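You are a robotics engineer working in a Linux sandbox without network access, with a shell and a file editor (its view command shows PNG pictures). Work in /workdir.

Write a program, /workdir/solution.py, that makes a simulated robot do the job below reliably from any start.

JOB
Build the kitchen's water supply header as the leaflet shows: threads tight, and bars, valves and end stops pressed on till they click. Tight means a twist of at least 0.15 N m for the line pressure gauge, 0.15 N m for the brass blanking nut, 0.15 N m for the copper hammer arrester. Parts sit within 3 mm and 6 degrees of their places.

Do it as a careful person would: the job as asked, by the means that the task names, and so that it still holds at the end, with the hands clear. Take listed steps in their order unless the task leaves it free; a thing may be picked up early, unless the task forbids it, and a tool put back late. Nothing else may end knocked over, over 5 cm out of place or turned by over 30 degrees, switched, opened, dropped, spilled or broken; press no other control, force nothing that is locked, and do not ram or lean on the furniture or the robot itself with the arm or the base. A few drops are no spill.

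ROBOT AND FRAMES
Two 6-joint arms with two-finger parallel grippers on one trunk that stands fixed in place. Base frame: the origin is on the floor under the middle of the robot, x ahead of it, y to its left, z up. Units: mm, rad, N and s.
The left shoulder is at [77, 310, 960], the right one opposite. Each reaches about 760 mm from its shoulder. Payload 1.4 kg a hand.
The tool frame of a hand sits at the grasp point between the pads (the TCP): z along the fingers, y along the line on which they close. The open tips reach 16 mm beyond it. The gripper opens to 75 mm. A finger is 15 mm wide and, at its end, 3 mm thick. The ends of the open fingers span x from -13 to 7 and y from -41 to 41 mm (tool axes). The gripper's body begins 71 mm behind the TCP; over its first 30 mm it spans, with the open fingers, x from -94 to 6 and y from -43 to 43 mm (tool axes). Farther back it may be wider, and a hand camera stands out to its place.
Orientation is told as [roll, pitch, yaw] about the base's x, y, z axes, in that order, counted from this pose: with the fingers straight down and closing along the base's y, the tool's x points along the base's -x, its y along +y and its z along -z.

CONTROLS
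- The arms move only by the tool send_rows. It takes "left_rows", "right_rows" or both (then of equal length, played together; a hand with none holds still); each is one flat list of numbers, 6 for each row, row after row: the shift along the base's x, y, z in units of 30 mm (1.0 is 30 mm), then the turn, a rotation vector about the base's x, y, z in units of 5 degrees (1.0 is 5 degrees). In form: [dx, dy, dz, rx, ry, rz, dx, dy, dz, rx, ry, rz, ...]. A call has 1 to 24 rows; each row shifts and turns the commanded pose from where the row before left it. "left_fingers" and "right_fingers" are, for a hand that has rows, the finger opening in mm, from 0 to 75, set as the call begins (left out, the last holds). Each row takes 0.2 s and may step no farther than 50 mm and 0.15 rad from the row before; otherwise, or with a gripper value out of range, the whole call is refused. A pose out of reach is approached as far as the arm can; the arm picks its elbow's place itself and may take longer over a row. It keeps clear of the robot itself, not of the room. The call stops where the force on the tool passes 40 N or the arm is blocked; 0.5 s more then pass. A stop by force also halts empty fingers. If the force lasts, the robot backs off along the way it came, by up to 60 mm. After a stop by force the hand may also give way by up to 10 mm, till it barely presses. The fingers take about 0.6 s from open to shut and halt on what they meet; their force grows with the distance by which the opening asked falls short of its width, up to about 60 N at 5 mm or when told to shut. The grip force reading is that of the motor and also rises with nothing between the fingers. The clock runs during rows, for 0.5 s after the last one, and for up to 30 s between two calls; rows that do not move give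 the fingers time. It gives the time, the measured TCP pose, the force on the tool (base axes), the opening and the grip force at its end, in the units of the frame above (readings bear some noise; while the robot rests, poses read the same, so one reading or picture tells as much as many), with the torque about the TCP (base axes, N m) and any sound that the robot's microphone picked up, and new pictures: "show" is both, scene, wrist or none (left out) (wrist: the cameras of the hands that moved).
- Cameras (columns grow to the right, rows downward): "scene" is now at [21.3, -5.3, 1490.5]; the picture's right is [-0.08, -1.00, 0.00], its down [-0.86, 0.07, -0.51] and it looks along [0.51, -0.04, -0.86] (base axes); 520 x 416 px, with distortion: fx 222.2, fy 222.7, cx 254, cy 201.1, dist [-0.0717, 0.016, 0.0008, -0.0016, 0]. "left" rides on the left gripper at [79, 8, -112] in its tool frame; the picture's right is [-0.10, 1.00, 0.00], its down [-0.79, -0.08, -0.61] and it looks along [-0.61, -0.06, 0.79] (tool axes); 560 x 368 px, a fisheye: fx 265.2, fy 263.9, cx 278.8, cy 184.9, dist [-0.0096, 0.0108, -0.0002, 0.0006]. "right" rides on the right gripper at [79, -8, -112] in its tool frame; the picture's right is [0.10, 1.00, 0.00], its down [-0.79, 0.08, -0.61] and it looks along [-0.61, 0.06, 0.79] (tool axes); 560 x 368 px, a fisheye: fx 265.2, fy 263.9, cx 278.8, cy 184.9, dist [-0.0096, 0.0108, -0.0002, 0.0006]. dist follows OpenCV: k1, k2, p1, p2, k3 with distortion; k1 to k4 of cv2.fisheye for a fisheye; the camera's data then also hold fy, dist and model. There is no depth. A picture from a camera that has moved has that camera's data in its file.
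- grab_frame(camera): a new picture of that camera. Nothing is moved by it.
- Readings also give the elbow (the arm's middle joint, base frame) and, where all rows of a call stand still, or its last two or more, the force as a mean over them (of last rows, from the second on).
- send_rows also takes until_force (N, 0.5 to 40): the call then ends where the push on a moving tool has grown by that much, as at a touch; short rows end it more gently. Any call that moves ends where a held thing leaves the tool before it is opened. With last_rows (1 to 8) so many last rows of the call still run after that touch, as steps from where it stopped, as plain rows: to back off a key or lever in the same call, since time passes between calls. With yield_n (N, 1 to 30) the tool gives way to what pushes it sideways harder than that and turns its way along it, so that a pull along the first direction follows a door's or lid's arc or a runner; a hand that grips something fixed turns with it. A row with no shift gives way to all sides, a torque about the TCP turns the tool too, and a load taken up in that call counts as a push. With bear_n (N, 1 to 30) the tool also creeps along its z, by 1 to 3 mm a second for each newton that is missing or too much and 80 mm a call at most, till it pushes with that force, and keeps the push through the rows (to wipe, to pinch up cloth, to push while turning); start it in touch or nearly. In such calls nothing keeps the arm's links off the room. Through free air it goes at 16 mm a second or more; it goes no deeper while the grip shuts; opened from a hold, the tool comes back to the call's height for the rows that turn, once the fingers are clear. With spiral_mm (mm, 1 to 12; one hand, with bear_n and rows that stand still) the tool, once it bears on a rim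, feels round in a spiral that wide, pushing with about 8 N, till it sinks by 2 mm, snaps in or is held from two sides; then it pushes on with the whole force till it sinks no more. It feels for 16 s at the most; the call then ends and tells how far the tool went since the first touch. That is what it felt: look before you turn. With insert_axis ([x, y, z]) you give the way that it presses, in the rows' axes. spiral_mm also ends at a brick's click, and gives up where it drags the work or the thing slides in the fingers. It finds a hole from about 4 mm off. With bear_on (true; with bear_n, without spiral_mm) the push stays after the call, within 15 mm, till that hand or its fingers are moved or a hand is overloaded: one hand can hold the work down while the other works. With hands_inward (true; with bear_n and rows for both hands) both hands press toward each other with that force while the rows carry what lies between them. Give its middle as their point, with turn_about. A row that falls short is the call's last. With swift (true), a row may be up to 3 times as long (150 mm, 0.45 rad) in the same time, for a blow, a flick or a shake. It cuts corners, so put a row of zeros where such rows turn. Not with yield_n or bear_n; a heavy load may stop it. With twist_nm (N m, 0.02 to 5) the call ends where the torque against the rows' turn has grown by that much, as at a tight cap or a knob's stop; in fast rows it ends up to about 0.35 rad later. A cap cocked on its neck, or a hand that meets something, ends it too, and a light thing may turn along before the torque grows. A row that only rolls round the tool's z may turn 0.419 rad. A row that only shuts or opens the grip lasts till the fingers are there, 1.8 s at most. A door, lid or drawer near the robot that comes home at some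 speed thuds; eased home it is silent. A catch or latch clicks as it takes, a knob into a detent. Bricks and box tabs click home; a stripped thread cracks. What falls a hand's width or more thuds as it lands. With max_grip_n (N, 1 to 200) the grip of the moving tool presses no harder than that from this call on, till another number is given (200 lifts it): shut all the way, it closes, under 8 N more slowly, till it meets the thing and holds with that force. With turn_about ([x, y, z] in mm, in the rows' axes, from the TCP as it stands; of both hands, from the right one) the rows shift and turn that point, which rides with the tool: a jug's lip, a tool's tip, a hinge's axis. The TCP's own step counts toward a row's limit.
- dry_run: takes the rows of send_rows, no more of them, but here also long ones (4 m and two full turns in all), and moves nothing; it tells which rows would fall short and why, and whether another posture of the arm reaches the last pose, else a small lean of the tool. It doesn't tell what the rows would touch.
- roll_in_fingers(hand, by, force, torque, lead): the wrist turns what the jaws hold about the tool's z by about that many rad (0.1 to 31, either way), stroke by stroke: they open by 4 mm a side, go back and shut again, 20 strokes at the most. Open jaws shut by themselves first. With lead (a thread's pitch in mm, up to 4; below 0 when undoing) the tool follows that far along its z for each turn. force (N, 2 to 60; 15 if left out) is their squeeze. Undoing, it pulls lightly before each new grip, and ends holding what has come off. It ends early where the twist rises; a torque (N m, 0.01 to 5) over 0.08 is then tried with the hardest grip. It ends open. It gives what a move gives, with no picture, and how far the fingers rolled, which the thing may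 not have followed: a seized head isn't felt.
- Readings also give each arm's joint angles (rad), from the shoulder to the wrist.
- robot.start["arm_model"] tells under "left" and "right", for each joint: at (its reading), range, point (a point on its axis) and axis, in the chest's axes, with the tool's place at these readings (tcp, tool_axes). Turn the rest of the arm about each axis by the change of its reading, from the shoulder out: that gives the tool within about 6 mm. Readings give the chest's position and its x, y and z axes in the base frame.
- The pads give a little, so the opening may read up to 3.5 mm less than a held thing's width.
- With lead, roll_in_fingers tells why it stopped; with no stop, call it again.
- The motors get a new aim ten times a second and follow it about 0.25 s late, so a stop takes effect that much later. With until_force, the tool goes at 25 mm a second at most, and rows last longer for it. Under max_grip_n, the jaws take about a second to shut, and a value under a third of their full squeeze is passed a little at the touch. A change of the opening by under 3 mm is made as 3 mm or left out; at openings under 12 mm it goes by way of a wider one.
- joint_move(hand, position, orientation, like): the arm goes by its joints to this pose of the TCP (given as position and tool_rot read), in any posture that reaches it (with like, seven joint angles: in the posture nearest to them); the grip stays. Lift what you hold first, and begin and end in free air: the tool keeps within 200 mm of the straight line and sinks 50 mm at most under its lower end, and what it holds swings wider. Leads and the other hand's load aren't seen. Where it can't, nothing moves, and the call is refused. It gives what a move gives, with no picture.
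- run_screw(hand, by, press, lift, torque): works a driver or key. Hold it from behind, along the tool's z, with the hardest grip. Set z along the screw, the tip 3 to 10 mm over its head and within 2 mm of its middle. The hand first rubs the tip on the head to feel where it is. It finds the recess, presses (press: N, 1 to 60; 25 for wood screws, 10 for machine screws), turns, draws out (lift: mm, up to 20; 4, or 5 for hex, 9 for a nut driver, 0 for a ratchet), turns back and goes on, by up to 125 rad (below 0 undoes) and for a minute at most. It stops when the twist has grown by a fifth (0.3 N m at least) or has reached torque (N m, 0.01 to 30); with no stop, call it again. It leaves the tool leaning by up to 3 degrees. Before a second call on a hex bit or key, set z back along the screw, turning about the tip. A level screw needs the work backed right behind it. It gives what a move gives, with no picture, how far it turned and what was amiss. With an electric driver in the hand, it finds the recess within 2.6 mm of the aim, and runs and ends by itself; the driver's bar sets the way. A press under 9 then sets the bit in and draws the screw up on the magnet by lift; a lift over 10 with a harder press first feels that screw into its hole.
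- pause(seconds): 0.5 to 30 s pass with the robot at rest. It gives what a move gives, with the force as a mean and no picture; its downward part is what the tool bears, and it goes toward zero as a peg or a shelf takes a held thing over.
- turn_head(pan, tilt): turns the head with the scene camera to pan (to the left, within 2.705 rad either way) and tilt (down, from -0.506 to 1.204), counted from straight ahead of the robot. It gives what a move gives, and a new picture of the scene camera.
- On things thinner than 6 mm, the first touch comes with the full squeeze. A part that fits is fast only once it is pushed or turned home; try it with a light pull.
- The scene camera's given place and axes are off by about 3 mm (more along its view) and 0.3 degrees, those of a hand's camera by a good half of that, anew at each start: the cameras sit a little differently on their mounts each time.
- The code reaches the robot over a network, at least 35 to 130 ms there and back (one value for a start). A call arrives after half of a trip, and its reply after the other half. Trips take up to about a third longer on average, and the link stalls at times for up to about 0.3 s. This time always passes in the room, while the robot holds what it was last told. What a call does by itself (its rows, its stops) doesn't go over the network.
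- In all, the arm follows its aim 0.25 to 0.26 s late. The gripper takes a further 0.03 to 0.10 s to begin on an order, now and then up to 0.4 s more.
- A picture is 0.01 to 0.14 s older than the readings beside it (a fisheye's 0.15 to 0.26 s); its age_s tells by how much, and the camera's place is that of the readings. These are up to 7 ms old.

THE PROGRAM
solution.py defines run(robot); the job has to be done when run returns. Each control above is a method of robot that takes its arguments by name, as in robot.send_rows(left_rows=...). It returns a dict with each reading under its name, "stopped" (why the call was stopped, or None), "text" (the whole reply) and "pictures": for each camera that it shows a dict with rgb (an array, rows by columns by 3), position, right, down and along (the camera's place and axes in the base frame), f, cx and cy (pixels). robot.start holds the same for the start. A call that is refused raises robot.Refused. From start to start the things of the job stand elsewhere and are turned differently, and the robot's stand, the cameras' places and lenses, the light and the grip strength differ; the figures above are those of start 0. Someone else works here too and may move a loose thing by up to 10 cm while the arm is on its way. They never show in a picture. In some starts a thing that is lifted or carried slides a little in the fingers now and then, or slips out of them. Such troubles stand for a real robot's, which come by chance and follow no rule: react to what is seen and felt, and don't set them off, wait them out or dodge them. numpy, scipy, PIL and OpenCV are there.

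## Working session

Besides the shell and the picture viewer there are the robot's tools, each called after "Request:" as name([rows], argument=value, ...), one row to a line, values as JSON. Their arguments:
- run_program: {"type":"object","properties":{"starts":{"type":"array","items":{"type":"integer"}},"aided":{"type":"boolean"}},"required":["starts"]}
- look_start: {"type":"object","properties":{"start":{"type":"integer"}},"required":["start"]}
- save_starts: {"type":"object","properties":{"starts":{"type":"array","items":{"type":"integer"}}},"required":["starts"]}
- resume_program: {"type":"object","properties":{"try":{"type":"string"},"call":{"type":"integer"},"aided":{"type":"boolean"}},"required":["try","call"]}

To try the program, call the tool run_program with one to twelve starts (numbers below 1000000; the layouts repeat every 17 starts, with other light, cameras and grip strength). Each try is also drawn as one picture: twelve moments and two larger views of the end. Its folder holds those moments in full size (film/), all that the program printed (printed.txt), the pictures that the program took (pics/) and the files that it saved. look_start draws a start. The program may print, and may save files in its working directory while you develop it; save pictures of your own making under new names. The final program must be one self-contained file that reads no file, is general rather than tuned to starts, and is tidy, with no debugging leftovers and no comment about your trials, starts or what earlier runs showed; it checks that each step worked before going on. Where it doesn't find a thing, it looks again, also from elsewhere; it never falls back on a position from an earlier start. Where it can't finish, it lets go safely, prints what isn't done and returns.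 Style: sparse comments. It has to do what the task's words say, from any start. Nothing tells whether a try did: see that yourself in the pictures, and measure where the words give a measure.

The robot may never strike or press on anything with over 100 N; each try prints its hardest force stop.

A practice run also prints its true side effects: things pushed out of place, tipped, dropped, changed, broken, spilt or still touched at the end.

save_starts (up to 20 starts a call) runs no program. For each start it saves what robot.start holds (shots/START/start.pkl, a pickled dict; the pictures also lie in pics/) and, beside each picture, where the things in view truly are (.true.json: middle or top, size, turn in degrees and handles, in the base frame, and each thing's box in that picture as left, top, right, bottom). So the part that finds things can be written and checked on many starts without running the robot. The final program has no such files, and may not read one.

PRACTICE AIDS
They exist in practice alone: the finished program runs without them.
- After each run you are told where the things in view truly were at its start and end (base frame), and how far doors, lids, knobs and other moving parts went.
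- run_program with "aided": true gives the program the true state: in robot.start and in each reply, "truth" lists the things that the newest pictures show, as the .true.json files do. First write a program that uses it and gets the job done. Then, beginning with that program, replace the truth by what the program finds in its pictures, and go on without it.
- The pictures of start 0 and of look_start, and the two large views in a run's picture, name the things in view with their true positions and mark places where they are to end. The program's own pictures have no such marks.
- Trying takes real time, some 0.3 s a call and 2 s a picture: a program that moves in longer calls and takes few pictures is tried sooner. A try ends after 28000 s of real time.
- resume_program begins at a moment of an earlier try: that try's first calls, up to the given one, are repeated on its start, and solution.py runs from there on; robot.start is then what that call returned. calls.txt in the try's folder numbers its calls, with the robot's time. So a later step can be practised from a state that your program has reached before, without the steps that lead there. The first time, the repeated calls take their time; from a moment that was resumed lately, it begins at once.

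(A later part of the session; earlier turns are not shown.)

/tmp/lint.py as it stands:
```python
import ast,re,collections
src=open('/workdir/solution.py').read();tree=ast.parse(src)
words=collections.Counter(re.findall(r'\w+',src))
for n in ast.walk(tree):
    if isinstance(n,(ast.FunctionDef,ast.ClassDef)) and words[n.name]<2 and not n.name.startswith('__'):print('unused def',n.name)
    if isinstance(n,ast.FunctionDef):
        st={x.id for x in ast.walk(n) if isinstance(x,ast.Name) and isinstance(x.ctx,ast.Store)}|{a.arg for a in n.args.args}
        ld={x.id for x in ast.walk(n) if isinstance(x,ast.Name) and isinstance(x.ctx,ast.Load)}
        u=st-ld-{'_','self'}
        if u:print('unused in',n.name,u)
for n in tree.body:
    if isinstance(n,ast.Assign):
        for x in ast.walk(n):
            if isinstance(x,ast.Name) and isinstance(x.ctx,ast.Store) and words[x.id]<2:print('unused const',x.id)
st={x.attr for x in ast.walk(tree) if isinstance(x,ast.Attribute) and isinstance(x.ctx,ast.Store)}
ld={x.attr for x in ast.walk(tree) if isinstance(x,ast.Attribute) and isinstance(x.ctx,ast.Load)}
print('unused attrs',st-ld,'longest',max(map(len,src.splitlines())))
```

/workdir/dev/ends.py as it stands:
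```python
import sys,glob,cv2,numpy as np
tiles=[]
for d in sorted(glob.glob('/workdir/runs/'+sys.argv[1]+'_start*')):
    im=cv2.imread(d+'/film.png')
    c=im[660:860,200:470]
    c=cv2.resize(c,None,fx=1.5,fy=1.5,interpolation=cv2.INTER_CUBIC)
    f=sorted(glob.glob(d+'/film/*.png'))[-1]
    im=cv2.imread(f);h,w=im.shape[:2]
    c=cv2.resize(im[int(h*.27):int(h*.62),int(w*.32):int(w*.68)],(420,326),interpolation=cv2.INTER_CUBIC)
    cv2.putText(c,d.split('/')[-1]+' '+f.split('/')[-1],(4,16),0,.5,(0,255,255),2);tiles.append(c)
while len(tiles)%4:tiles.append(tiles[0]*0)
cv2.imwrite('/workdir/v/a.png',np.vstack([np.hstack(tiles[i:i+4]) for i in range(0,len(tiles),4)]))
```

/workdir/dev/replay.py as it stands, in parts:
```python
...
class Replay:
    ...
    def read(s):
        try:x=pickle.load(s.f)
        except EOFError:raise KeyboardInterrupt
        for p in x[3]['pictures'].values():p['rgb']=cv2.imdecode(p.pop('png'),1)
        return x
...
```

View /workdir/v/a.png

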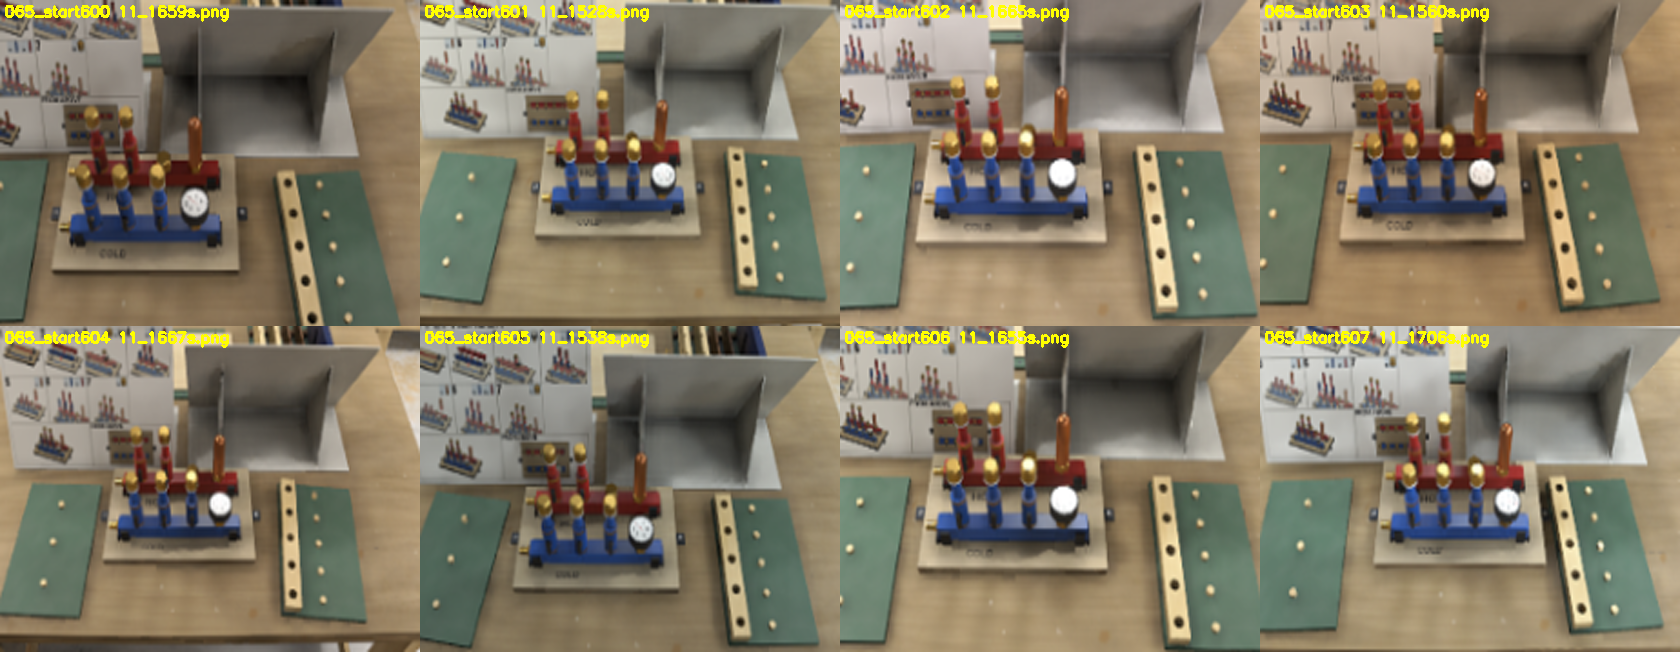

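Request:
run_program(starts=[608,609,610,611,612,613,614,615,616])

```text
start 608: the program ran to its end; ended at 1429 s after 888 calls; force stops 0; side effects: none; picture: runs/066_start608/film.png
truly, at the start (base frame, mm): red test pipe middle [369.0, -191.0, 787.0], turned -89.0 degrees; red test pipe middle [537.0, -189.0, 787.0], turned -89.0 degrees; blue test pipe middle [425.0, -190.0, 787.0], turned -89.0 degrees; blue test pipe middle [593.0, -188.0, 787.0], turned -89.0 degrees; blue test pipe middle [481.0, -190.0, 787.0], turned -89.0 degrees; red header bar middle [483.0, 411.0, 773.0], turned 6.0 degrees; red push-fit valve middle [369.0, -263.0, 779.0], turned 1.0 degrees; brass end stop middle [386.0, 259.0, 763.0], turned -84.0 degrees; red push-fit valve middle [537.0, -261.0, 779.0], turned 1.0 degrees; brass end stop middle [554.0, 275.0, 763.0], turned -84.0 degrees; blue header bar middle [481.0, -328.0, 773.0], turned 1.0 degrees; blue push-fit valve middle [425.0, -262.0, 779.0], turned 1.0 degrees; brass end stop middle [442.0, 264.0, 763.0], turned -84.0 degrees; blue push-fit valve middle [593.0, -260.0, 779.0], turned 1.0 degrees; brass end stop middle [609.0, 280.0, 763.0], turned -84.0 degrees; blue push-fit valve middle [481.0, -262.0, 779.0], turned 1.0 degrees
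truly, at the end (base frame, mm): red test pipe middle [589.0, 80.0, 868.0], turned -52.0 degrees; red test pipe middle [589.0, 139.0, 868.0], turned -141.0 degrees; blue test pipe middle [488.0, 80.0, 868.0], turned 1.0 degrees; blue test pipe middle [488.0, 140.0, 868.0], turned -72.0 degrees; blue test pipe middle [488.0, 20.0, 868.0], turned -6.0 degrees; red header bar middle [588.0, 61.0, 789.0], turned -90.0 degrees; red push-fit valve middle [582.0, 80.0, 823.0], turned -90.0 degrees; brass end stop middle [488.0, 20.0, 900.0], turned -178.0 degrees; red push-fit valve middle [582.0, 140.0, 823.0], turned -90.0 degrees; brass end stop middle [589.0, 80.0, 900.0], turned -109.0 degrees; blue header bar middle [488.0, 61.0, 789.0], turned -90.0 degrees; blue push-fit valve middle [482.0, 80.0, 823.0], turned -89.0 degrees; brass end stop middle [488.0, 80.0, 900.0], turned -171.0 degrees; blue push-fit valve middle [482.0, 140.0, 823.0], turned -90.0 degrees; brass end stop middle [488.0, 140.0, 900.0], turned -138.0 degrees; blue push-fit valve middle [482.0, 20.0, 823.0], turned -90.0 degrees
the nut is tight at 0.50 N m
the gauge is tight at 0.91 N m
the arrester is tight at 0.45 N m
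The header is built.

start 609: the program ran to its end; ended at 1772 s after 1089 calls; force stops 0; side effects: none; picture: runs/066_start609/film.png
truly, at the start (base frame, mm): red test pipe middle [412.0, -184.0, 787.0], turned -88.0 degrees; red test pipe middle [580.0, -179.0, 787.0], turned -88.0 degrees; blue test pipe middle [468.0, -183.0, 787.0], turned -88.0 degrees; blue test pipe middle [636.0, -177.0, 787.0], turned -88.0 degrees; blue test pipe middle [524.0, -181.0, 787.0], turned -88.0 degrees; red header bar middle [546.0, 444.0, 773.0], turned -2.0 degrees; red push-fit valve middle [369.0, -259.0, 755.0], turned -165.0 degrees; brass end stop middle [377.0, 310.0, 752.0], turned 84.0 degrees; red push-fit valve middle [582.0, -251.0, 779.0], turned 2.0 degrees; brass end stop middle [599.0, 300.0, 763.0], turned -92.0 degrees; blue header bar middle [528.0, -319.0, 773.0], turned 2.0 degrees; blue push-fit valve middle [470.0, -255.0, 779.0], turned 2.0 degrees; brass end stop middle [487.0, 304.0, 763.0], turned -92.0 degrees; blue push-fit valve middle [638.0, -249.0, 779.0], turned 2.0 degrees; brass end stop middle [655.0, 298.0, 763.0], turned -92.0 degrees; blue push-fit valve middle [526.0, -253.0, 779.0], turned 2.0 degrees
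truly, at the end (base frame, mm): red test pipe middle [638.0, 80.0, 868.0], turned -64.0 degrees; red test pipe middle [638.0, 140.0, 868.0], turned -58.0 degrees; blue test pipe middle [538.0, 80.0, 868.0], turned -120.0 degrees; blue test pipe middle [538.0, 140.0, 868.0], turned -100.0 degrees; blue test pipe middle [538.0, 20.0, 868.0], turned -99.0 degrees; red header bar middle [638.0, 61.0, 789.0], turned -90.0 degrees; red push-fit valve middle [632.0, 140.0, 823.0], turned -90.0 degrees; brass end stop middle [538.0, 140.0, 900.0], turned -163.0 degrees; red push-fit valve middle [632.0, 80.0, 823.0], turned -90.0 degrees; brass end stop middle [538.0, 80.0, 900.0], turned -118.0 degrees; blue header bar middle [538.0, 61.0, 789.0], turned -90.0 degrees; blue push-fit valve middle [532.0, 20.0, 823.0], turned -90.0 degrees; brass end stop middle [637.0, 80.0, 900.0], turned -67.0 degrees; blue push-fit valve middle [532.0, 140.0, 823.0], turned -89.0 degrees; brass end stop middle [538.0, 20.0, 900.0], turned -130.0 degrees; blue push-fit valve middle [532.0, 80.0, 823.0], turned -91.0 degrees
the nut is tight at 0.55 N m
the gauge is tight at 0.64 N m
the red valve hasn't clicked
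the red valve has to be taken another way
the arrester is tight at 0.33 N m
The header is built.

start 610: the program ran to its end; ended at 1785 s after 1059 calls; force stops 1, the hardest at 40 N; side effects: none; picture: runs/066_start610/film.png
truly, at the start (base frame, mm): red test pipe middle [428.0, -218.0, 787.0], turned -94.0 degrees; red test pipe middle [596.0, -229.0, 787.0], turned -94.0 degrees; blue test pipe middle [484.0, -222.0, 787.0], turned -94.0 degrees; blue test pipe middle [652.0, -232.0, 787.0], turned -94.0 degrees; blue test pipe middle [540.0, -225.0, 787.0], turned -94.0 degrees; red header bar middle [542.0, 437.0, 773.0], turned -3.0 degrees; red push-fit valve middle [424.0, -290.0, 779.0], turned -4.0 degrees; brass end stop middle [424.0, 300.0, 763.0], turned -93.0 degrees; red push-fit valve middle [591.0, -300.0, 779.0], turned -4.0 degrees; brass end stop middle [592.0, 293.0, 763.0], turned -93.0 degrees; blue header bar middle [531.0, -363.0, 773.0], turned -4.0 degrees; blue push-fit valve middle [479.0, -294.0, 779.0], turned -4.0 degrees; brass end stop middle [480.0, 298.0, 763.0], turned -93.0 degrees; blue push-fit valve middle [647.0, -304.0, 779.0], turned -4.0 degrees; brass end stop middle [648.0, 290.0, 763.0], turned -93.0 degrees; blue push-fit valve middle [535.0, -297.0, 779.0], turned -4.0 degrees
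truly, at the end (base frame, mm): red test pipe middle [638.0, 80.0, 868.0], turned -62.0 degrees; red test pipe middle [637.0, 140.0, 868.0], turned -139.0 degrees; blue test pipe middle [538.0, 80.0, 868.0], turned -1.0 degrees; blue test pipe middle [538.0, 139.0, 868.0], turned -71.0 degrees; blue test pipe middle [538.0, 20.0, 868.0], turned -52.0 degrees; red header bar middle [638.0, 61.0, 789.0], turned -90.0 degrees; red push-fit valve middle [632.0, 80.0, 823.0], turned -90.0 degrees; brass end stop middle [538.0, 20.0, 900.0], turned -55.0 degrees; red push-fit valve middle [632.0, 140.0, 823.0], turned -90.0 degrees; brass end stop middle [638.0, 80.0, 900.0], turned -91.0 degrees; blue header bar middle [538.0, 61.0, 789.0], turned -90.0 degrees; blue push-fit valve middle [532.0, 20.0, 823.0], turned -90.0 degrees; brass end stop middle [538.0, 80.0, 900.0], turned -48.0 degrees; blue push-fit valve middle [532.0, 140.0, 823.0], turned -90.0 degrees; brass end stop middle [538.0, 139.0, 900.0], turned -99.0 degrees; blue push-fit valve middle [532.0, 80.0, 823.0], turned -91.0 degrees
the nut has left its thread
the nut is tight at 0.92 N m
the gauge isn't where it was
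the gauge is tight at 1.32 N m
pressing the red valve: stopped in row 3 (left hand): the force on the tool passed its limit at 40 N (the readings are from after the stop); the commanded pose is now the measured one
the arrester is tight at 0.79 N m
the red pipe sits badly in the fingers
The header is built.

start 611: the program ran to its end; ended at 1489 s after 947 calls; force stops 0; side effects: none; picture: runs/066_start611/film.png
truly, at the start (base frame, mm): red test pipe middle [371.0, -258.0, 787.0], turned -97.0 degrees; red test pipe middle [538.0, -278.0, 787.0], turned -97.0 degrees; blue test pipe middle [426.0, -265.0, 787.0], turned -97.0 degrees; blue test pipe middle [593.0, -284.0, 787.0], turned -97.0 degrees; blue test pipe middle [482.0, -271.0, 787.0], turned -97.0 degrees; red header bar middle [479.0, 375.0, 773.0], turned 0.0 degrees; red push-fit valve middle [362.0, -330.0, 779.0], turned -7.0 degrees; brass end stop middle [368.0, 233.0, 763.0], turned -90.0 degrees; red push-fit valve middle [529.0, -349.0, 779.0], turned -7.0 degrees; brass end stop middle [536.0, 233.0, 763.0], turned -90.0 degrees; blue header bar middle [465.0, -408.0, 773.0], turned -7.0 degrees; blue push-fit valve middle [418.0, -336.0, 779.0], turned -7.0 degrees; brass end stop middle [424.0, 233.0, 763.0], turned -90.0 degrees; blue push-fit valve middle [585.0, -356.0, 779.0], turned -7.0 degrees; brass end stop middle [592.0, 233.0, 763.0], turned -90.0 degrees; blue push-fit valve middle [473.0, -343.0, 779.0], turned -7.0 degrees
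truly, at the end (base frame, mm): red test pipe middle [588.0, 30.0, 868.0], turned -134.0 degrees; red test pipe middle [588.0, 90.0, 868.0], turned -143.0 degrees; blue test pipe middle [488.0, 30.0, 868.0], turned -134.0 degrees; blue test pipe middle [488.0, 89.0, 868.0], turned -81.0 degrees; blue test pipe middle [488.0, -31.0, 868.0], turned -34.0 degrees; red header bar middle [588.0, 11.0, 789.0], turned -90.0 degrees; red push-fit valve middle [582.0, 30.0, 823.0], turned -91.0 degrees; brass end stop middle [488.0, 89.0, 900.0], turned -29.0 degrees; red push-fit valve middle [582.0, 90.0, 823.0], turned -91.0 degrees; brass end stop middle [588.0, 30.0, 900.0], turned -165.0 degrees; blue header bar middle [488.0, 11.0, 789.0], turned -90.0 degrees; blue push-fit valve middle [482.0, 30.0, 823.0], turned -91.0 degrees; brass end stop middle [488.0, 30.0, 900.0], turned -45.0 degrees; blue push-fit valve middle [482.0, 90.0, 823.0], turned -90.0 degrees; brass end stop middle [488.0, -31.0, 900.0], turned -123.0 degrees; blue push-fit valve middle [482.0, -30.0, 823.0], turned -90.0 degrees
the nut is tight at 0.43 N m
the gauge is tight at 0.47 N m
the arrester is tight at 0.63 N m
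The header is built.

start 612: the program ran to its end; ended at 1556 s after 923 calls; force stops 0; side effects: none; picture: runs/066_start612/film.png
truly, at the start (base frame, mm): red test pipe middle [367.0, -225.0, 787.0], turned -91.0 degrees; red test pipe middle [535.0, -227.0, 787.0], turned -91.0 degrees; blue test pipe middle [423.0, -226.0, 787.0], turned -91.0 degrees; blue test pipe middle [591.0, -228.0, 787.0], turned -91.0 degrees; blue test pipe middle [479.0, -226.0, 787.0], turned -91.0 degrees; red header bar middle [461.0, 421.0, 773.0], turned 6.0 degrees; red push-fit valve middle [319.0, -287.0, 755.0], turned -164.0 degrees; brass end stop middle [365.0, 268.0, 763.0], turned -84.0 degrees; red push-fit valve middle [535.0, -299.0, 779.0], turned -1.0 degrees; brass end stop middle [532.0, 285.0, 763.0], turned -84.0 degrees; blue header bar middle [477.0, -364.0, 773.0], turned -1.0 degrees; blue push-fit valve middle [423.0, -298.0, 779.0], turned -1.0 degrees; brass end stop middle [420.0, 274.0, 763.0], turned -84.0 degrees; blue push-fit valve middle [591.0, -300.0, 779.0], turned -1.0 degrees; brass end stop middle [588.0, 290.0, 763.0], turned -84.0 degrees; blue push-fit valve middle [479.0, -298.0, 779.0], turned -1.0 degrees
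truly, at the end (base frame, mm): red test pipe middle [588.0, 30.0, 868.0], turned -64.0 degrees; red test pipe middle [589.0, 90.0, 868.0], turned -130.0 degrees; blue test pipe middle [488.0, 30.0, 868.0], turned -15.0 degrees; blue test pipe middle [488.0, 90.0, 868.0], turned -80.0 degrees; blue test pipe middle [488.0, -30.0, 868.0], turned -35.0 degrees; red header bar middle [588.0, 11.0, 789.0], turned -90.0 degrees; red push-fit valve middle [582.0, 90.0, 823.0], turned -90.0 degrees; brass end stop middle [488.0, 90.0, 900.0], turned -21.0 degrees; red push-fit valve middle [582.0, 30.0, 823.0], turned -90.0 degrees; brass end stop middle [589.0, 90.0, 900.0], turned -70.0 degrees; blue header bar middle [488.0, 11.0, 789.0], turned -90.0 degrees; blue push-fit valve middle [482.0, -30.0, 823.0], turned -90.0 degrees; brass end stop middle [488.0, 30.0, 900.0], turned 169.0 degrees; blue push-fit valve middle [482.0, 90.0, 823.0], turned -89.0 degrees; brass end stop middle [488.0, -30.0, 900.0], turned -125.0 degrees; blue push-fit valve middle [482.0, 30.0, 823.0], turned -90.0 degrees
the nut isn't where it was
the nut is tight at 0.61 N m
the gauge is tight at 0.40 N m
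the arrester is tight at 0.75 N m
The header is built.

start 613: the program ran to its end; ended at 1449 s after 858 calls; force stops 0; side effects: none; picture: runs/066_start613/film.png
truly, at the start (base frame, mm): red test pipe middle [373.0, -218.0, 787.0], turned -97.0 degrees; red test pipe middle [540.0, -238.0, 787.0], turned -97.0 degrees; blue test pipe middle [428.0, -225.0, 787.0], turned -97.0 degrees; blue test pipe middle [595.0, -245.0, 787.0], turned -97.0 degrees; blue test pipe middle [484.0, -231.0, 787.0], turned -97.0 degrees; red header bar middle [456.0, 388.0, 773.0], turned 1.0 degrees; red push-fit valve middle [364.0, -289.0, 779.0], turned -7.0 degrees; brass end stop middle [348.0, 244.0, 763.0], turned -89.0 degrees; red push-fit valve middle [531.0, -309.0, 779.0], turned -7.0 degrees; brass end stop middle [516.0, 248.0, 763.0], turned -89.0 degrees; blue header bar middle [467.0, -368.0, 773.0], turned -7.0 degrees; blue push-fit valve middle [420.0, -296.0, 779.0], turned -7.0 degrees; brass end stop middle [404.0, 245.0, 763.0], turned -89.0 degrees; blue push-fit valve middle [587.0, -316.0, 779.0], turned -7.0 degrees; brass end stop middle [572.0, 249.0, 763.0], turned -89.0 degrees; blue push-fit valve middle [475.0, -303.0, 779.0], turned -7.0 degrees
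truly, at the end (base frame, mm): red test pipe middle [588.0, 30.0, 868.0], turned -70.0 degrees; red test pipe middle [588.0, 90.0, 868.0], turned -154.0 degrees; blue test pipe middle [488.0, 30.0, 868.0], turned -40.0 degrees; blue test pipe middle [487.0, 90.0, 868.0], turned -80.0 degrees; blue test pipe middle [488.0, -31.0, 868.0], turned -52.0 degrees; red header bar middle [588.0, 11.0, 789.0], turned -90.0 degrees; red push-fit valve middle [582.0, 90.0, 823.0], turned -90.0 degrees; brass end stop middle [487.0, 90.0, 900.0], turned -154.0 degrees; red push-fit valve middle [582.0, 30.0, 823.0], turned -91.0 degrees; brass end stop middle [588.0, 90.0, 900.0], turned -151.0 degrees; blue header bar middle [488.0, 11.0, 789.0], turned -90.0 degrees; blue push-fit valve middle [482.0, 30.0, 823.0], turned -90.0 degrees; brass end stop middle [488.0, 30.0, 900.0], turned -43.0 degrees; blue push-fit valve middle [482.0, 90.0, 823.0], turned -91.0 degrees; brass end stop middle [488.0, -31.0, 900.0], turned -127.0 degrees; blue push-fit valve middle [482.0, -30.0, 823.0], turned -90.0 degrees
the nut is tight at 0.24 N m
the gauge is tight at 0.71 N m
the arrester is tight at 0.51 N m
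The header is built.

start 614: the program ran to its end; ended at 1523 s after 909 calls; force stops 0; side effects: none; picture: runs/066_start614/film.png
truly, at the start (base frame, mm): red test pipe middle [376.0, -206.0, 787.0], turned -95.0 degrees; red test pipe middle [543.0, -221.0, 787.0], turned -95.0 degrees; blue test pipe middle [432.0, -211.0, 787.0], turned -95.0 degrees; blue test pipe middle [599.0, -227.0, 787.0], turned -95.0 degrees; blue test pipe middle [488.0, -216.0, 787.0], turned -95.0 degrees; red header bar middle [467.0, 409.0, 773.0], turned 1.0 degrees; red push-fit valve middle [356.0, -267.0, 763.0], turned 171.0 degrees; brass end stop middle [359.0, 265.0, 763.0], turned -89.0 degrees; red push-fit valve middle [537.0, -293.0, 779.0], turned -5.0 degrees; brass end stop middle [527.0, 268.0, 763.0], turned -89.0 degrees; blue header bar middle [474.0, -353.0, 773.0], turned -5.0 degrees; blue push-fit valve middle [425.0, -283.0, 779.0], turned -5.0 degrees; brass end stop middle [415.0, 266.0, 763.0], turned -89.0 degrees; blue push-fit valve middle [593.0, -298.0, 779.0], turned -5.0 degrees; brass end stop middle [583.0, 270.0, 763.0], turned -89.0 degrees; blue push-fit valve middle [481.0, -288.0, 779.0], turned -5.0 degrees
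truly, at the end (base frame, mm): red test pipe middle [588.0, 80.0, 868.0], turned -74.0 degrees; red test pipe middle [588.0, 140.0, 868.0], turned -142.0 degrees; blue test pipe middle [488.0, 80.0, 868.0], turned -4.0 degrees; blue test pipe middle [488.0, 140.0, 868.0], turned -71.0 degrees; blue test pipe middle [488.0, 19.0, 868.0], turned -110.0 degrees; red header bar middle [588.0, 61.0, 789.0], turned -90.0 degrees; red push-fit valve middle [582.0, 140.0, 823.0], turned -90.0 degrees; brass end stop middle [488.0, 140.0, 900.0], turned -11.0 degrees; red push-fit valve middle [582.0, 80.0, 823.0], turned -90.0 degrees; brass end stop middle [588.0, 80.0, 900.0], turned -134.0 degrees; blue header bar middle [488.0, 61.0, 789.0], turned -90.0 degrees; blue push-fit valve middle [482.0, 80.0, 823.0], turned -90.0 degrees; brass end stop middle [488.0, 80.0, 900.0], turned -33.0 degrees; blue push-fit valve middle [482.0, 140.0, 823.0], turned -91.0 degrees; brass end stop middle [488.0, 19.0, 900.0], turned -128.0 degrees; blue push-fit valve middle [482.0, 20.0, 823.0], turned -90.0 degrees
the nut is tight at 0.33 N m
the gauge is tight at 0.24 N m
the arrester is tight at 0.40 N m
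The header is built.

start 615: the program ran to its end; ended at 1472 s after 916 calls; force stops 1, the hardest at 40 N; side effects: none; picture: runs/066_start615/film.png
truly, at the start (base frame, mm): red test pipe middle [373.0, -213.0, 787.0], turned -92.0 degrees; red test pipe middle [541.0, -220.0, 787.0], turned -92.0 degrees; blue test pipe middle [429.0, -215.0, 787.0], turned -92.0 degrees; blue test pipe middle [597.0, -222.0, 787.0], turned -92.0 degrees; blue test pipe middle [485.0, -217.0, 787.0], turned -92.0 degrees; red header bar middle [470.0, 356.0, 773.0], turned 4.0 degrees; red push-fit valve middle [370.0, -285.0, 779.0], turned -2.0 degrees; brass end stop middle [370.0, 206.0, 763.0], turned -86.0 degrees; red push-fit valve middle [538.0, -292.0, 779.0], turned -2.0 degrees; brass end stop middle [537.0, 219.0, 763.0], turned -86.0 degrees; blue header bar middle [479.0, -355.0, 773.0], turned -2.0 degrees; blue push-fit valve middle [426.0, -287.0, 779.0], turned -2.0 degrees; brass end stop middle [426.0, 211.0, 763.0], turned -86.0 degrees; blue push-fit valve middle [594.0, -294.0, 779.0], turned -2.0 degrees; brass end stop middle [593.0, 223.0, 763.0], turned -86.0 degrees; blue push-fit valve middle [482.0, -289.0, 779.0], turned -2.0 degrees
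truly, at the end (base frame, mm): red test pipe middle [588.0, 30.0, 868.0], turned -67.0 degrees; red test pipe middle [588.0, 90.0, 868.0], turned -134.0 degrees; blue test pipe middle [488.0, 30.0, 868.0], turned -6.0 degrees; blue test pipe middle [489.0, 90.0, 868.0], turned -85.0 degrees; blue test pipe middle [488.0, -30.0, 868.0], turned -86.0 degrees; red header bar middle [588.0, 11.0, 789.0], turned -90.0 degrees; red push-fit valve middle [582.0, 30.0, 823.0], turned -90.0 degrees; brass end stop middle [488.0, 90.0, 900.0], turned -25.0 degrees; red push-fit valve middle [582.0, 90.0, 823.0], turned -89.0 degrees; brass end stop middle [588.0, 30.0, 900.0], turned -47.0 degrees; blue header bar middle [488.0, 11.0, 789.0], turned -90.0 degrees; blue push-fit valve middle [482.0, 30.0, 823.0], turned -90.0 degrees; brass end stop middle [488.0, 30.0, 900.0], turned -36.0 degrees; blue push-fit valve middle [482.0, 90.0, 823.0], turned -93.0 degrees; brass end stop middle [488.0, -30.0, 900.0], turned -116.0 degrees; blue push-fit valve middle [482.0, -30.0, 823.0], turned -90.0 degrees
the nut is tight at 0.54 N m
the gauge is tight at 0.54 N m
pressing the blue valve: stopped in row 4 (right hand): the force on the tool passed its limit at 40 N (the readings are from after the stop); the commanded pose is now the measured one
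the arrester is tight at 0.62 N m
The header is built.

start 616: the program ran to its end; ended at 1737 s after 1023 calls; force stops 0; side effects: none; picture: runs/066_start616/film.png
truly, at the start (base frame, mm): red test pipe middle [368.0, -292.0, 787.0], turned -87.0 degrees; red test pipe middle [536.0, -283.0, 787.0], turned -87.0 degrees; blue test pipe middle [424.0, -289.0, 787.0], turned -87.0 degrees; blue test pipe middle [592.0, -279.0, 787.0], turned -87.0 degrees; blue test pipe middle [480.0, -286.0, 787.0], turned -87.0 degrees; red header bar middle [479.0, 325.0, 773.0], turned 0.0 degrees; red push-fit valve middle [354.0, -351.0, 763.0], turned -177.0 degrees; brass end stop middle [330.0, 136.0, 753.0], turned 56.0 degrees; red push-fit valve middle [540.0, -354.0, 779.0], turned 3.0 degrees; brass end stop middle [536.0, 183.0, 763.0], turned -90.0 degrees; blue header bar middle [487.0, -424.0, 773.0], turned 3.0 degrees; blue push-fit valve middle [428.0, -361.0, 779.0], turned 3.0 degrees; brass end stop middle [424.0, 183.0, 763.0], turned -90.0 degrees; blue push-fit valve middle [596.0, -351.0, 779.0], turned 3.0 degrees; brass end stop middle [592.0, 183.0, 763.0], turned -90.0 degrees; blue push-fit valve middle [484.0, -358.0, 779.0], turned 3.0 degrees
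truly, at the end (base frame, mm): red test pipe middle [588.0, -20.0, 868.0], turned -123.0 degrees; red test pipe middle [588.0, 40.0, 868.0], turned -129.0 degrees; blue test pipe middle [488.0, -20.0, 868.0], turned -66.0 degrees; blue test pipe middle [488.0, 40.0, 868.0], turned -74.0 degrees; blue test pipe middle [488.0, -80.0, 868.0], turned -85.0 degrees; red header bar middle [588.0, -39.0, 789.0], turned -90.0 degrees; red push-fit valve middle [582.0, 40.0, 823.0], turned -90.0 degrees; brass end stop middle [488.0, -80.0, 900.0], turned 27.0 degrees; red push-fit valve middle [582.0, -20.0, 823.0], turned -89.0 degrees; brass end stop middle [588.0, 40.0, 900.0], turned -159.0 degrees; blue header bar middle [488.0, -39.0, 789.0], turned -90.0 degrees; blue push-fit valve middle [482.0, -20.0, 823.0], turned -90.0 degrees; brass end stop middle [588.0, -20.0, 900.0], turned -117.0 degrees; blue push-fit valve middle [482.0, 40.0, 823.0], turned -92.0 degrees; brass end stop middle [488.0, 40.0, 900.0], turned -156.0 degrees; blue push-fit valve middle [482.0, -80.0, 823.0], turned -90.0 degrees
the nut is tight at 1.31 N m
the gauge is tight at 0.69 N m
the red valve hasn't clicked
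the arrester is tight at 0.57 N m
the stop isn't where it was
The header is built.
```

```bash
cd /workdir; md5sum solution.py v/built_065.py runs/065_start607/solution.py runs/066_start616/solution.py; python3 /tmp/lint.py; grep -n -E "^import|^from|open\(|pickle|truth|imread|imwrite|trace|/workdir|sleep" solution.py; echo ---; grep -n "#" solution.py | cut -c1-170; python3 dev/ends.py 066
```

```text
401cc437299215c057e18c64a00df68f  solution.py
401cc437299215c057e18c64a00df68f  v/built_065.py
401cc437299215c057e18c64a00df68f  runs/065_start607/solution.py
401cc437299215c057e18c64a00df68f  runs/066_start616/solution.py
unused attrs set() longest 143
7:import copy
8:import itertools
10:import cv2
11:import numpy as np
12:from numpy.linalg import norm
13:from scipy.spatial import ConvexHull
14:from scipy.spatial.transform import Rotation
---
21:# ---------------------------------------------------------------- geometry
217:# ---------------------------------------------------------------- shapes of the things
454:# ---------------------------------------------------------------- seeing
651:        # Blur widens a whole outline and shading shifts it; such errors don't average out along it.
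810:# ---------------------------------------------------------------- moving
862:        # The leaflet leans back on the left. The stand on the right faces away: a flat foot between two ribs, under an overhang.
1159:# ---------------------------------------------------------------- choosing grasps
1252:        # Where nothing else fits, the fingertips may come down on a ledge beside the thing.
1358:# ---------------------------------------------------------------- handling
1360:# How far over its seat a part first meets its mate, and below what height it has surely slipped in.
1366:# Where a mate may lie from the aim: along the line of sight, which a picture tells least well, and across it.
1691:            # A picture tells the distance of a held thing poorly; the height at which it met the rim tells it better.
1746:        # In a wide grip the twist rises faster, so its pieces are shorter.
1794:# ---------------------------------------------------------------- finding
2108:        # A valve looks alike at both ends; they are still known if it has only rolled or been shifted.
2116:# ---------------------------------------------------------------- the job
2148:        # Parts with colours of their own come first, so that their brass isn't taken for the nut or a stop.
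2222:            # A valve looks alike at both ends, but the wrong one slides home without a click.
```

View /workdir/v/a.png

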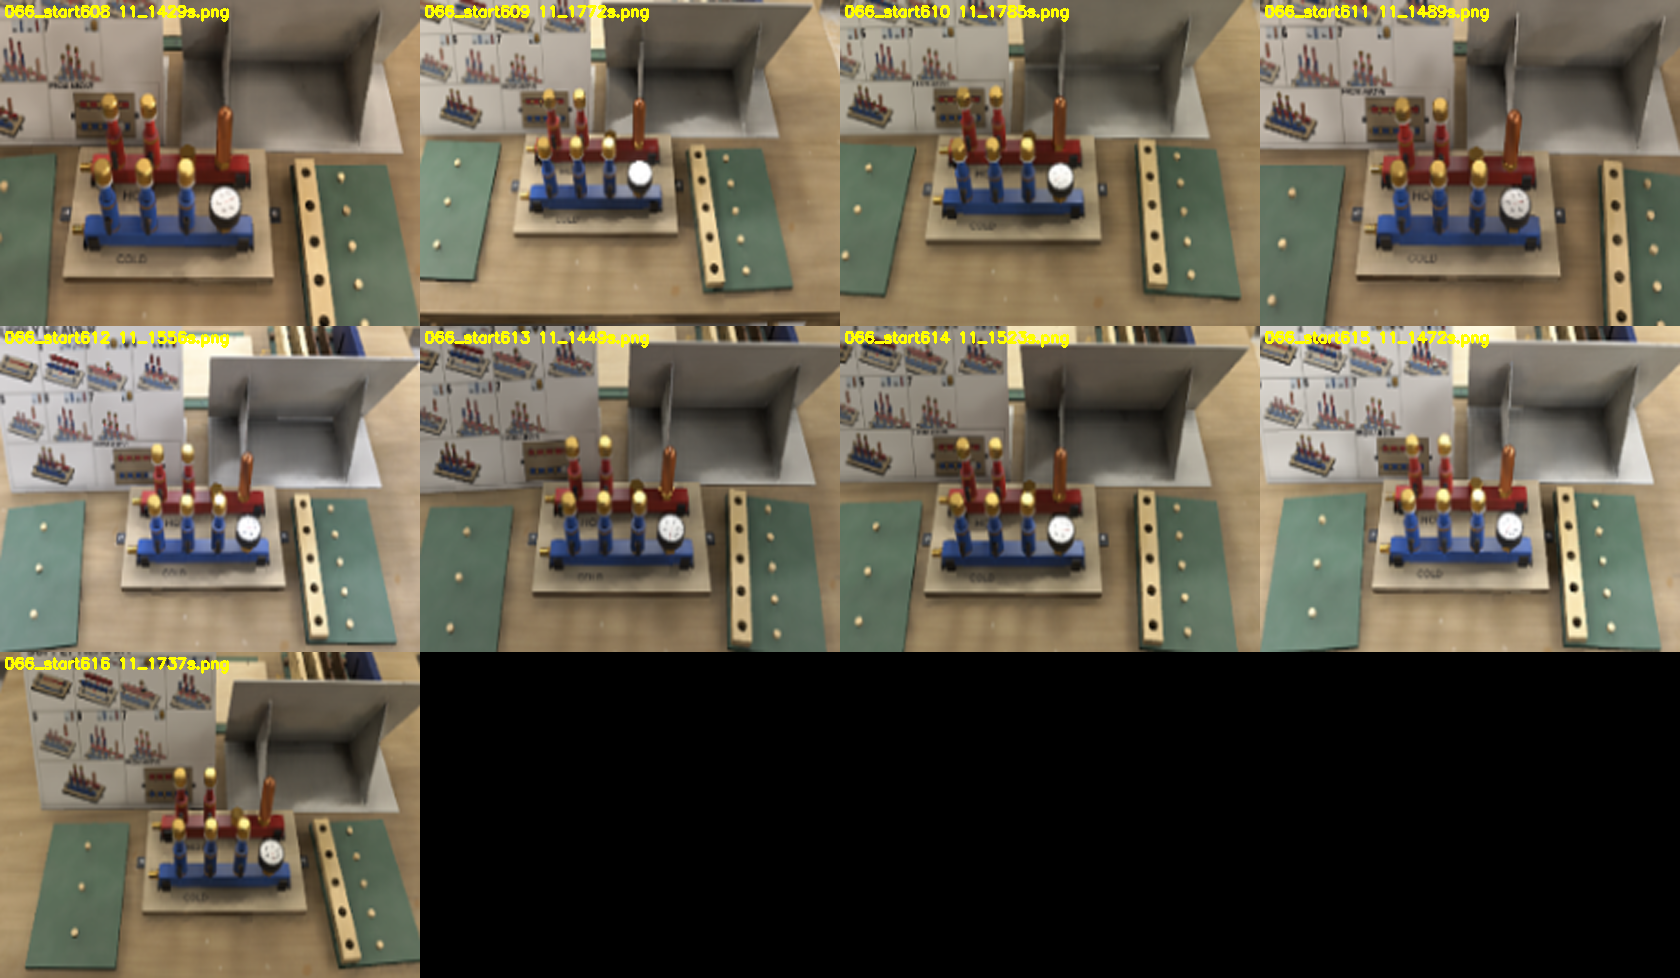

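View /workdir/runs/066_start610/film.png

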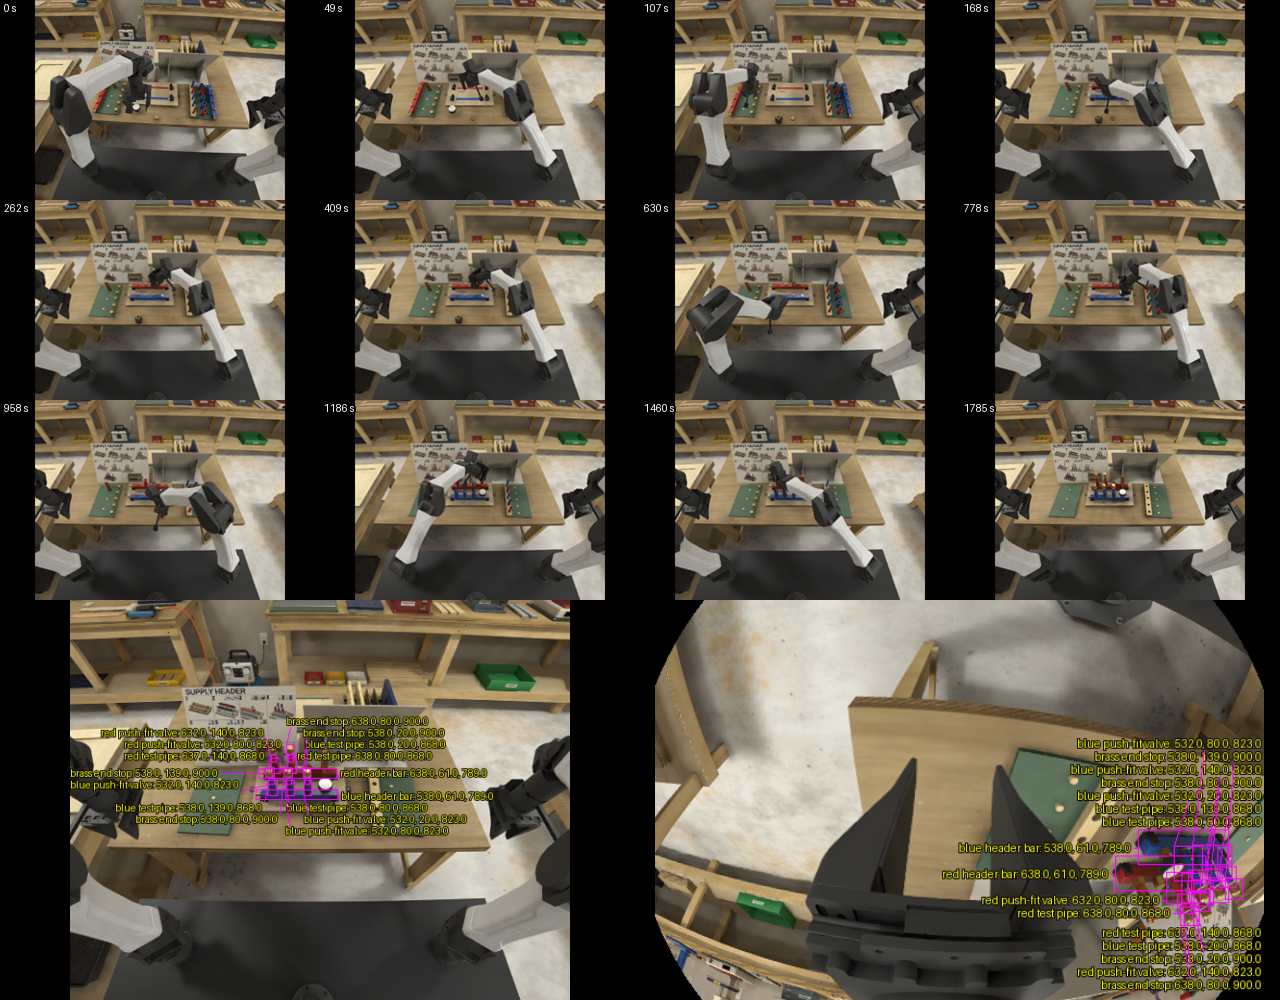

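```bash
cd /workdir && md5sum solution.py v/built_065.py && python -c "import ast;t=ast.parse(open('solution.py').read());print([n.name for n in t.body if isinstance(n,ast.FunctionDef) and n.name=='run'])" && wc -l solution.py && grep -nE "^(import|from) " solution.py; grep -nE "open\(|np\.load|imread|imwrite|pickle|truth" solution.py | head
```

```text
401cc437299215c057e18c64a00df68f  solution.py
401cc437299215c057e18c64a00df68f  v/built_065.py
['run']
2301 solution.py
7:import copy
8:import itertools
10:import cv2
11:import numpy as np
12:from numpy.linalg import norm
13:from scipy.spatial import ConvexHull
14:from scipy.spatial.transform import Rotation
```

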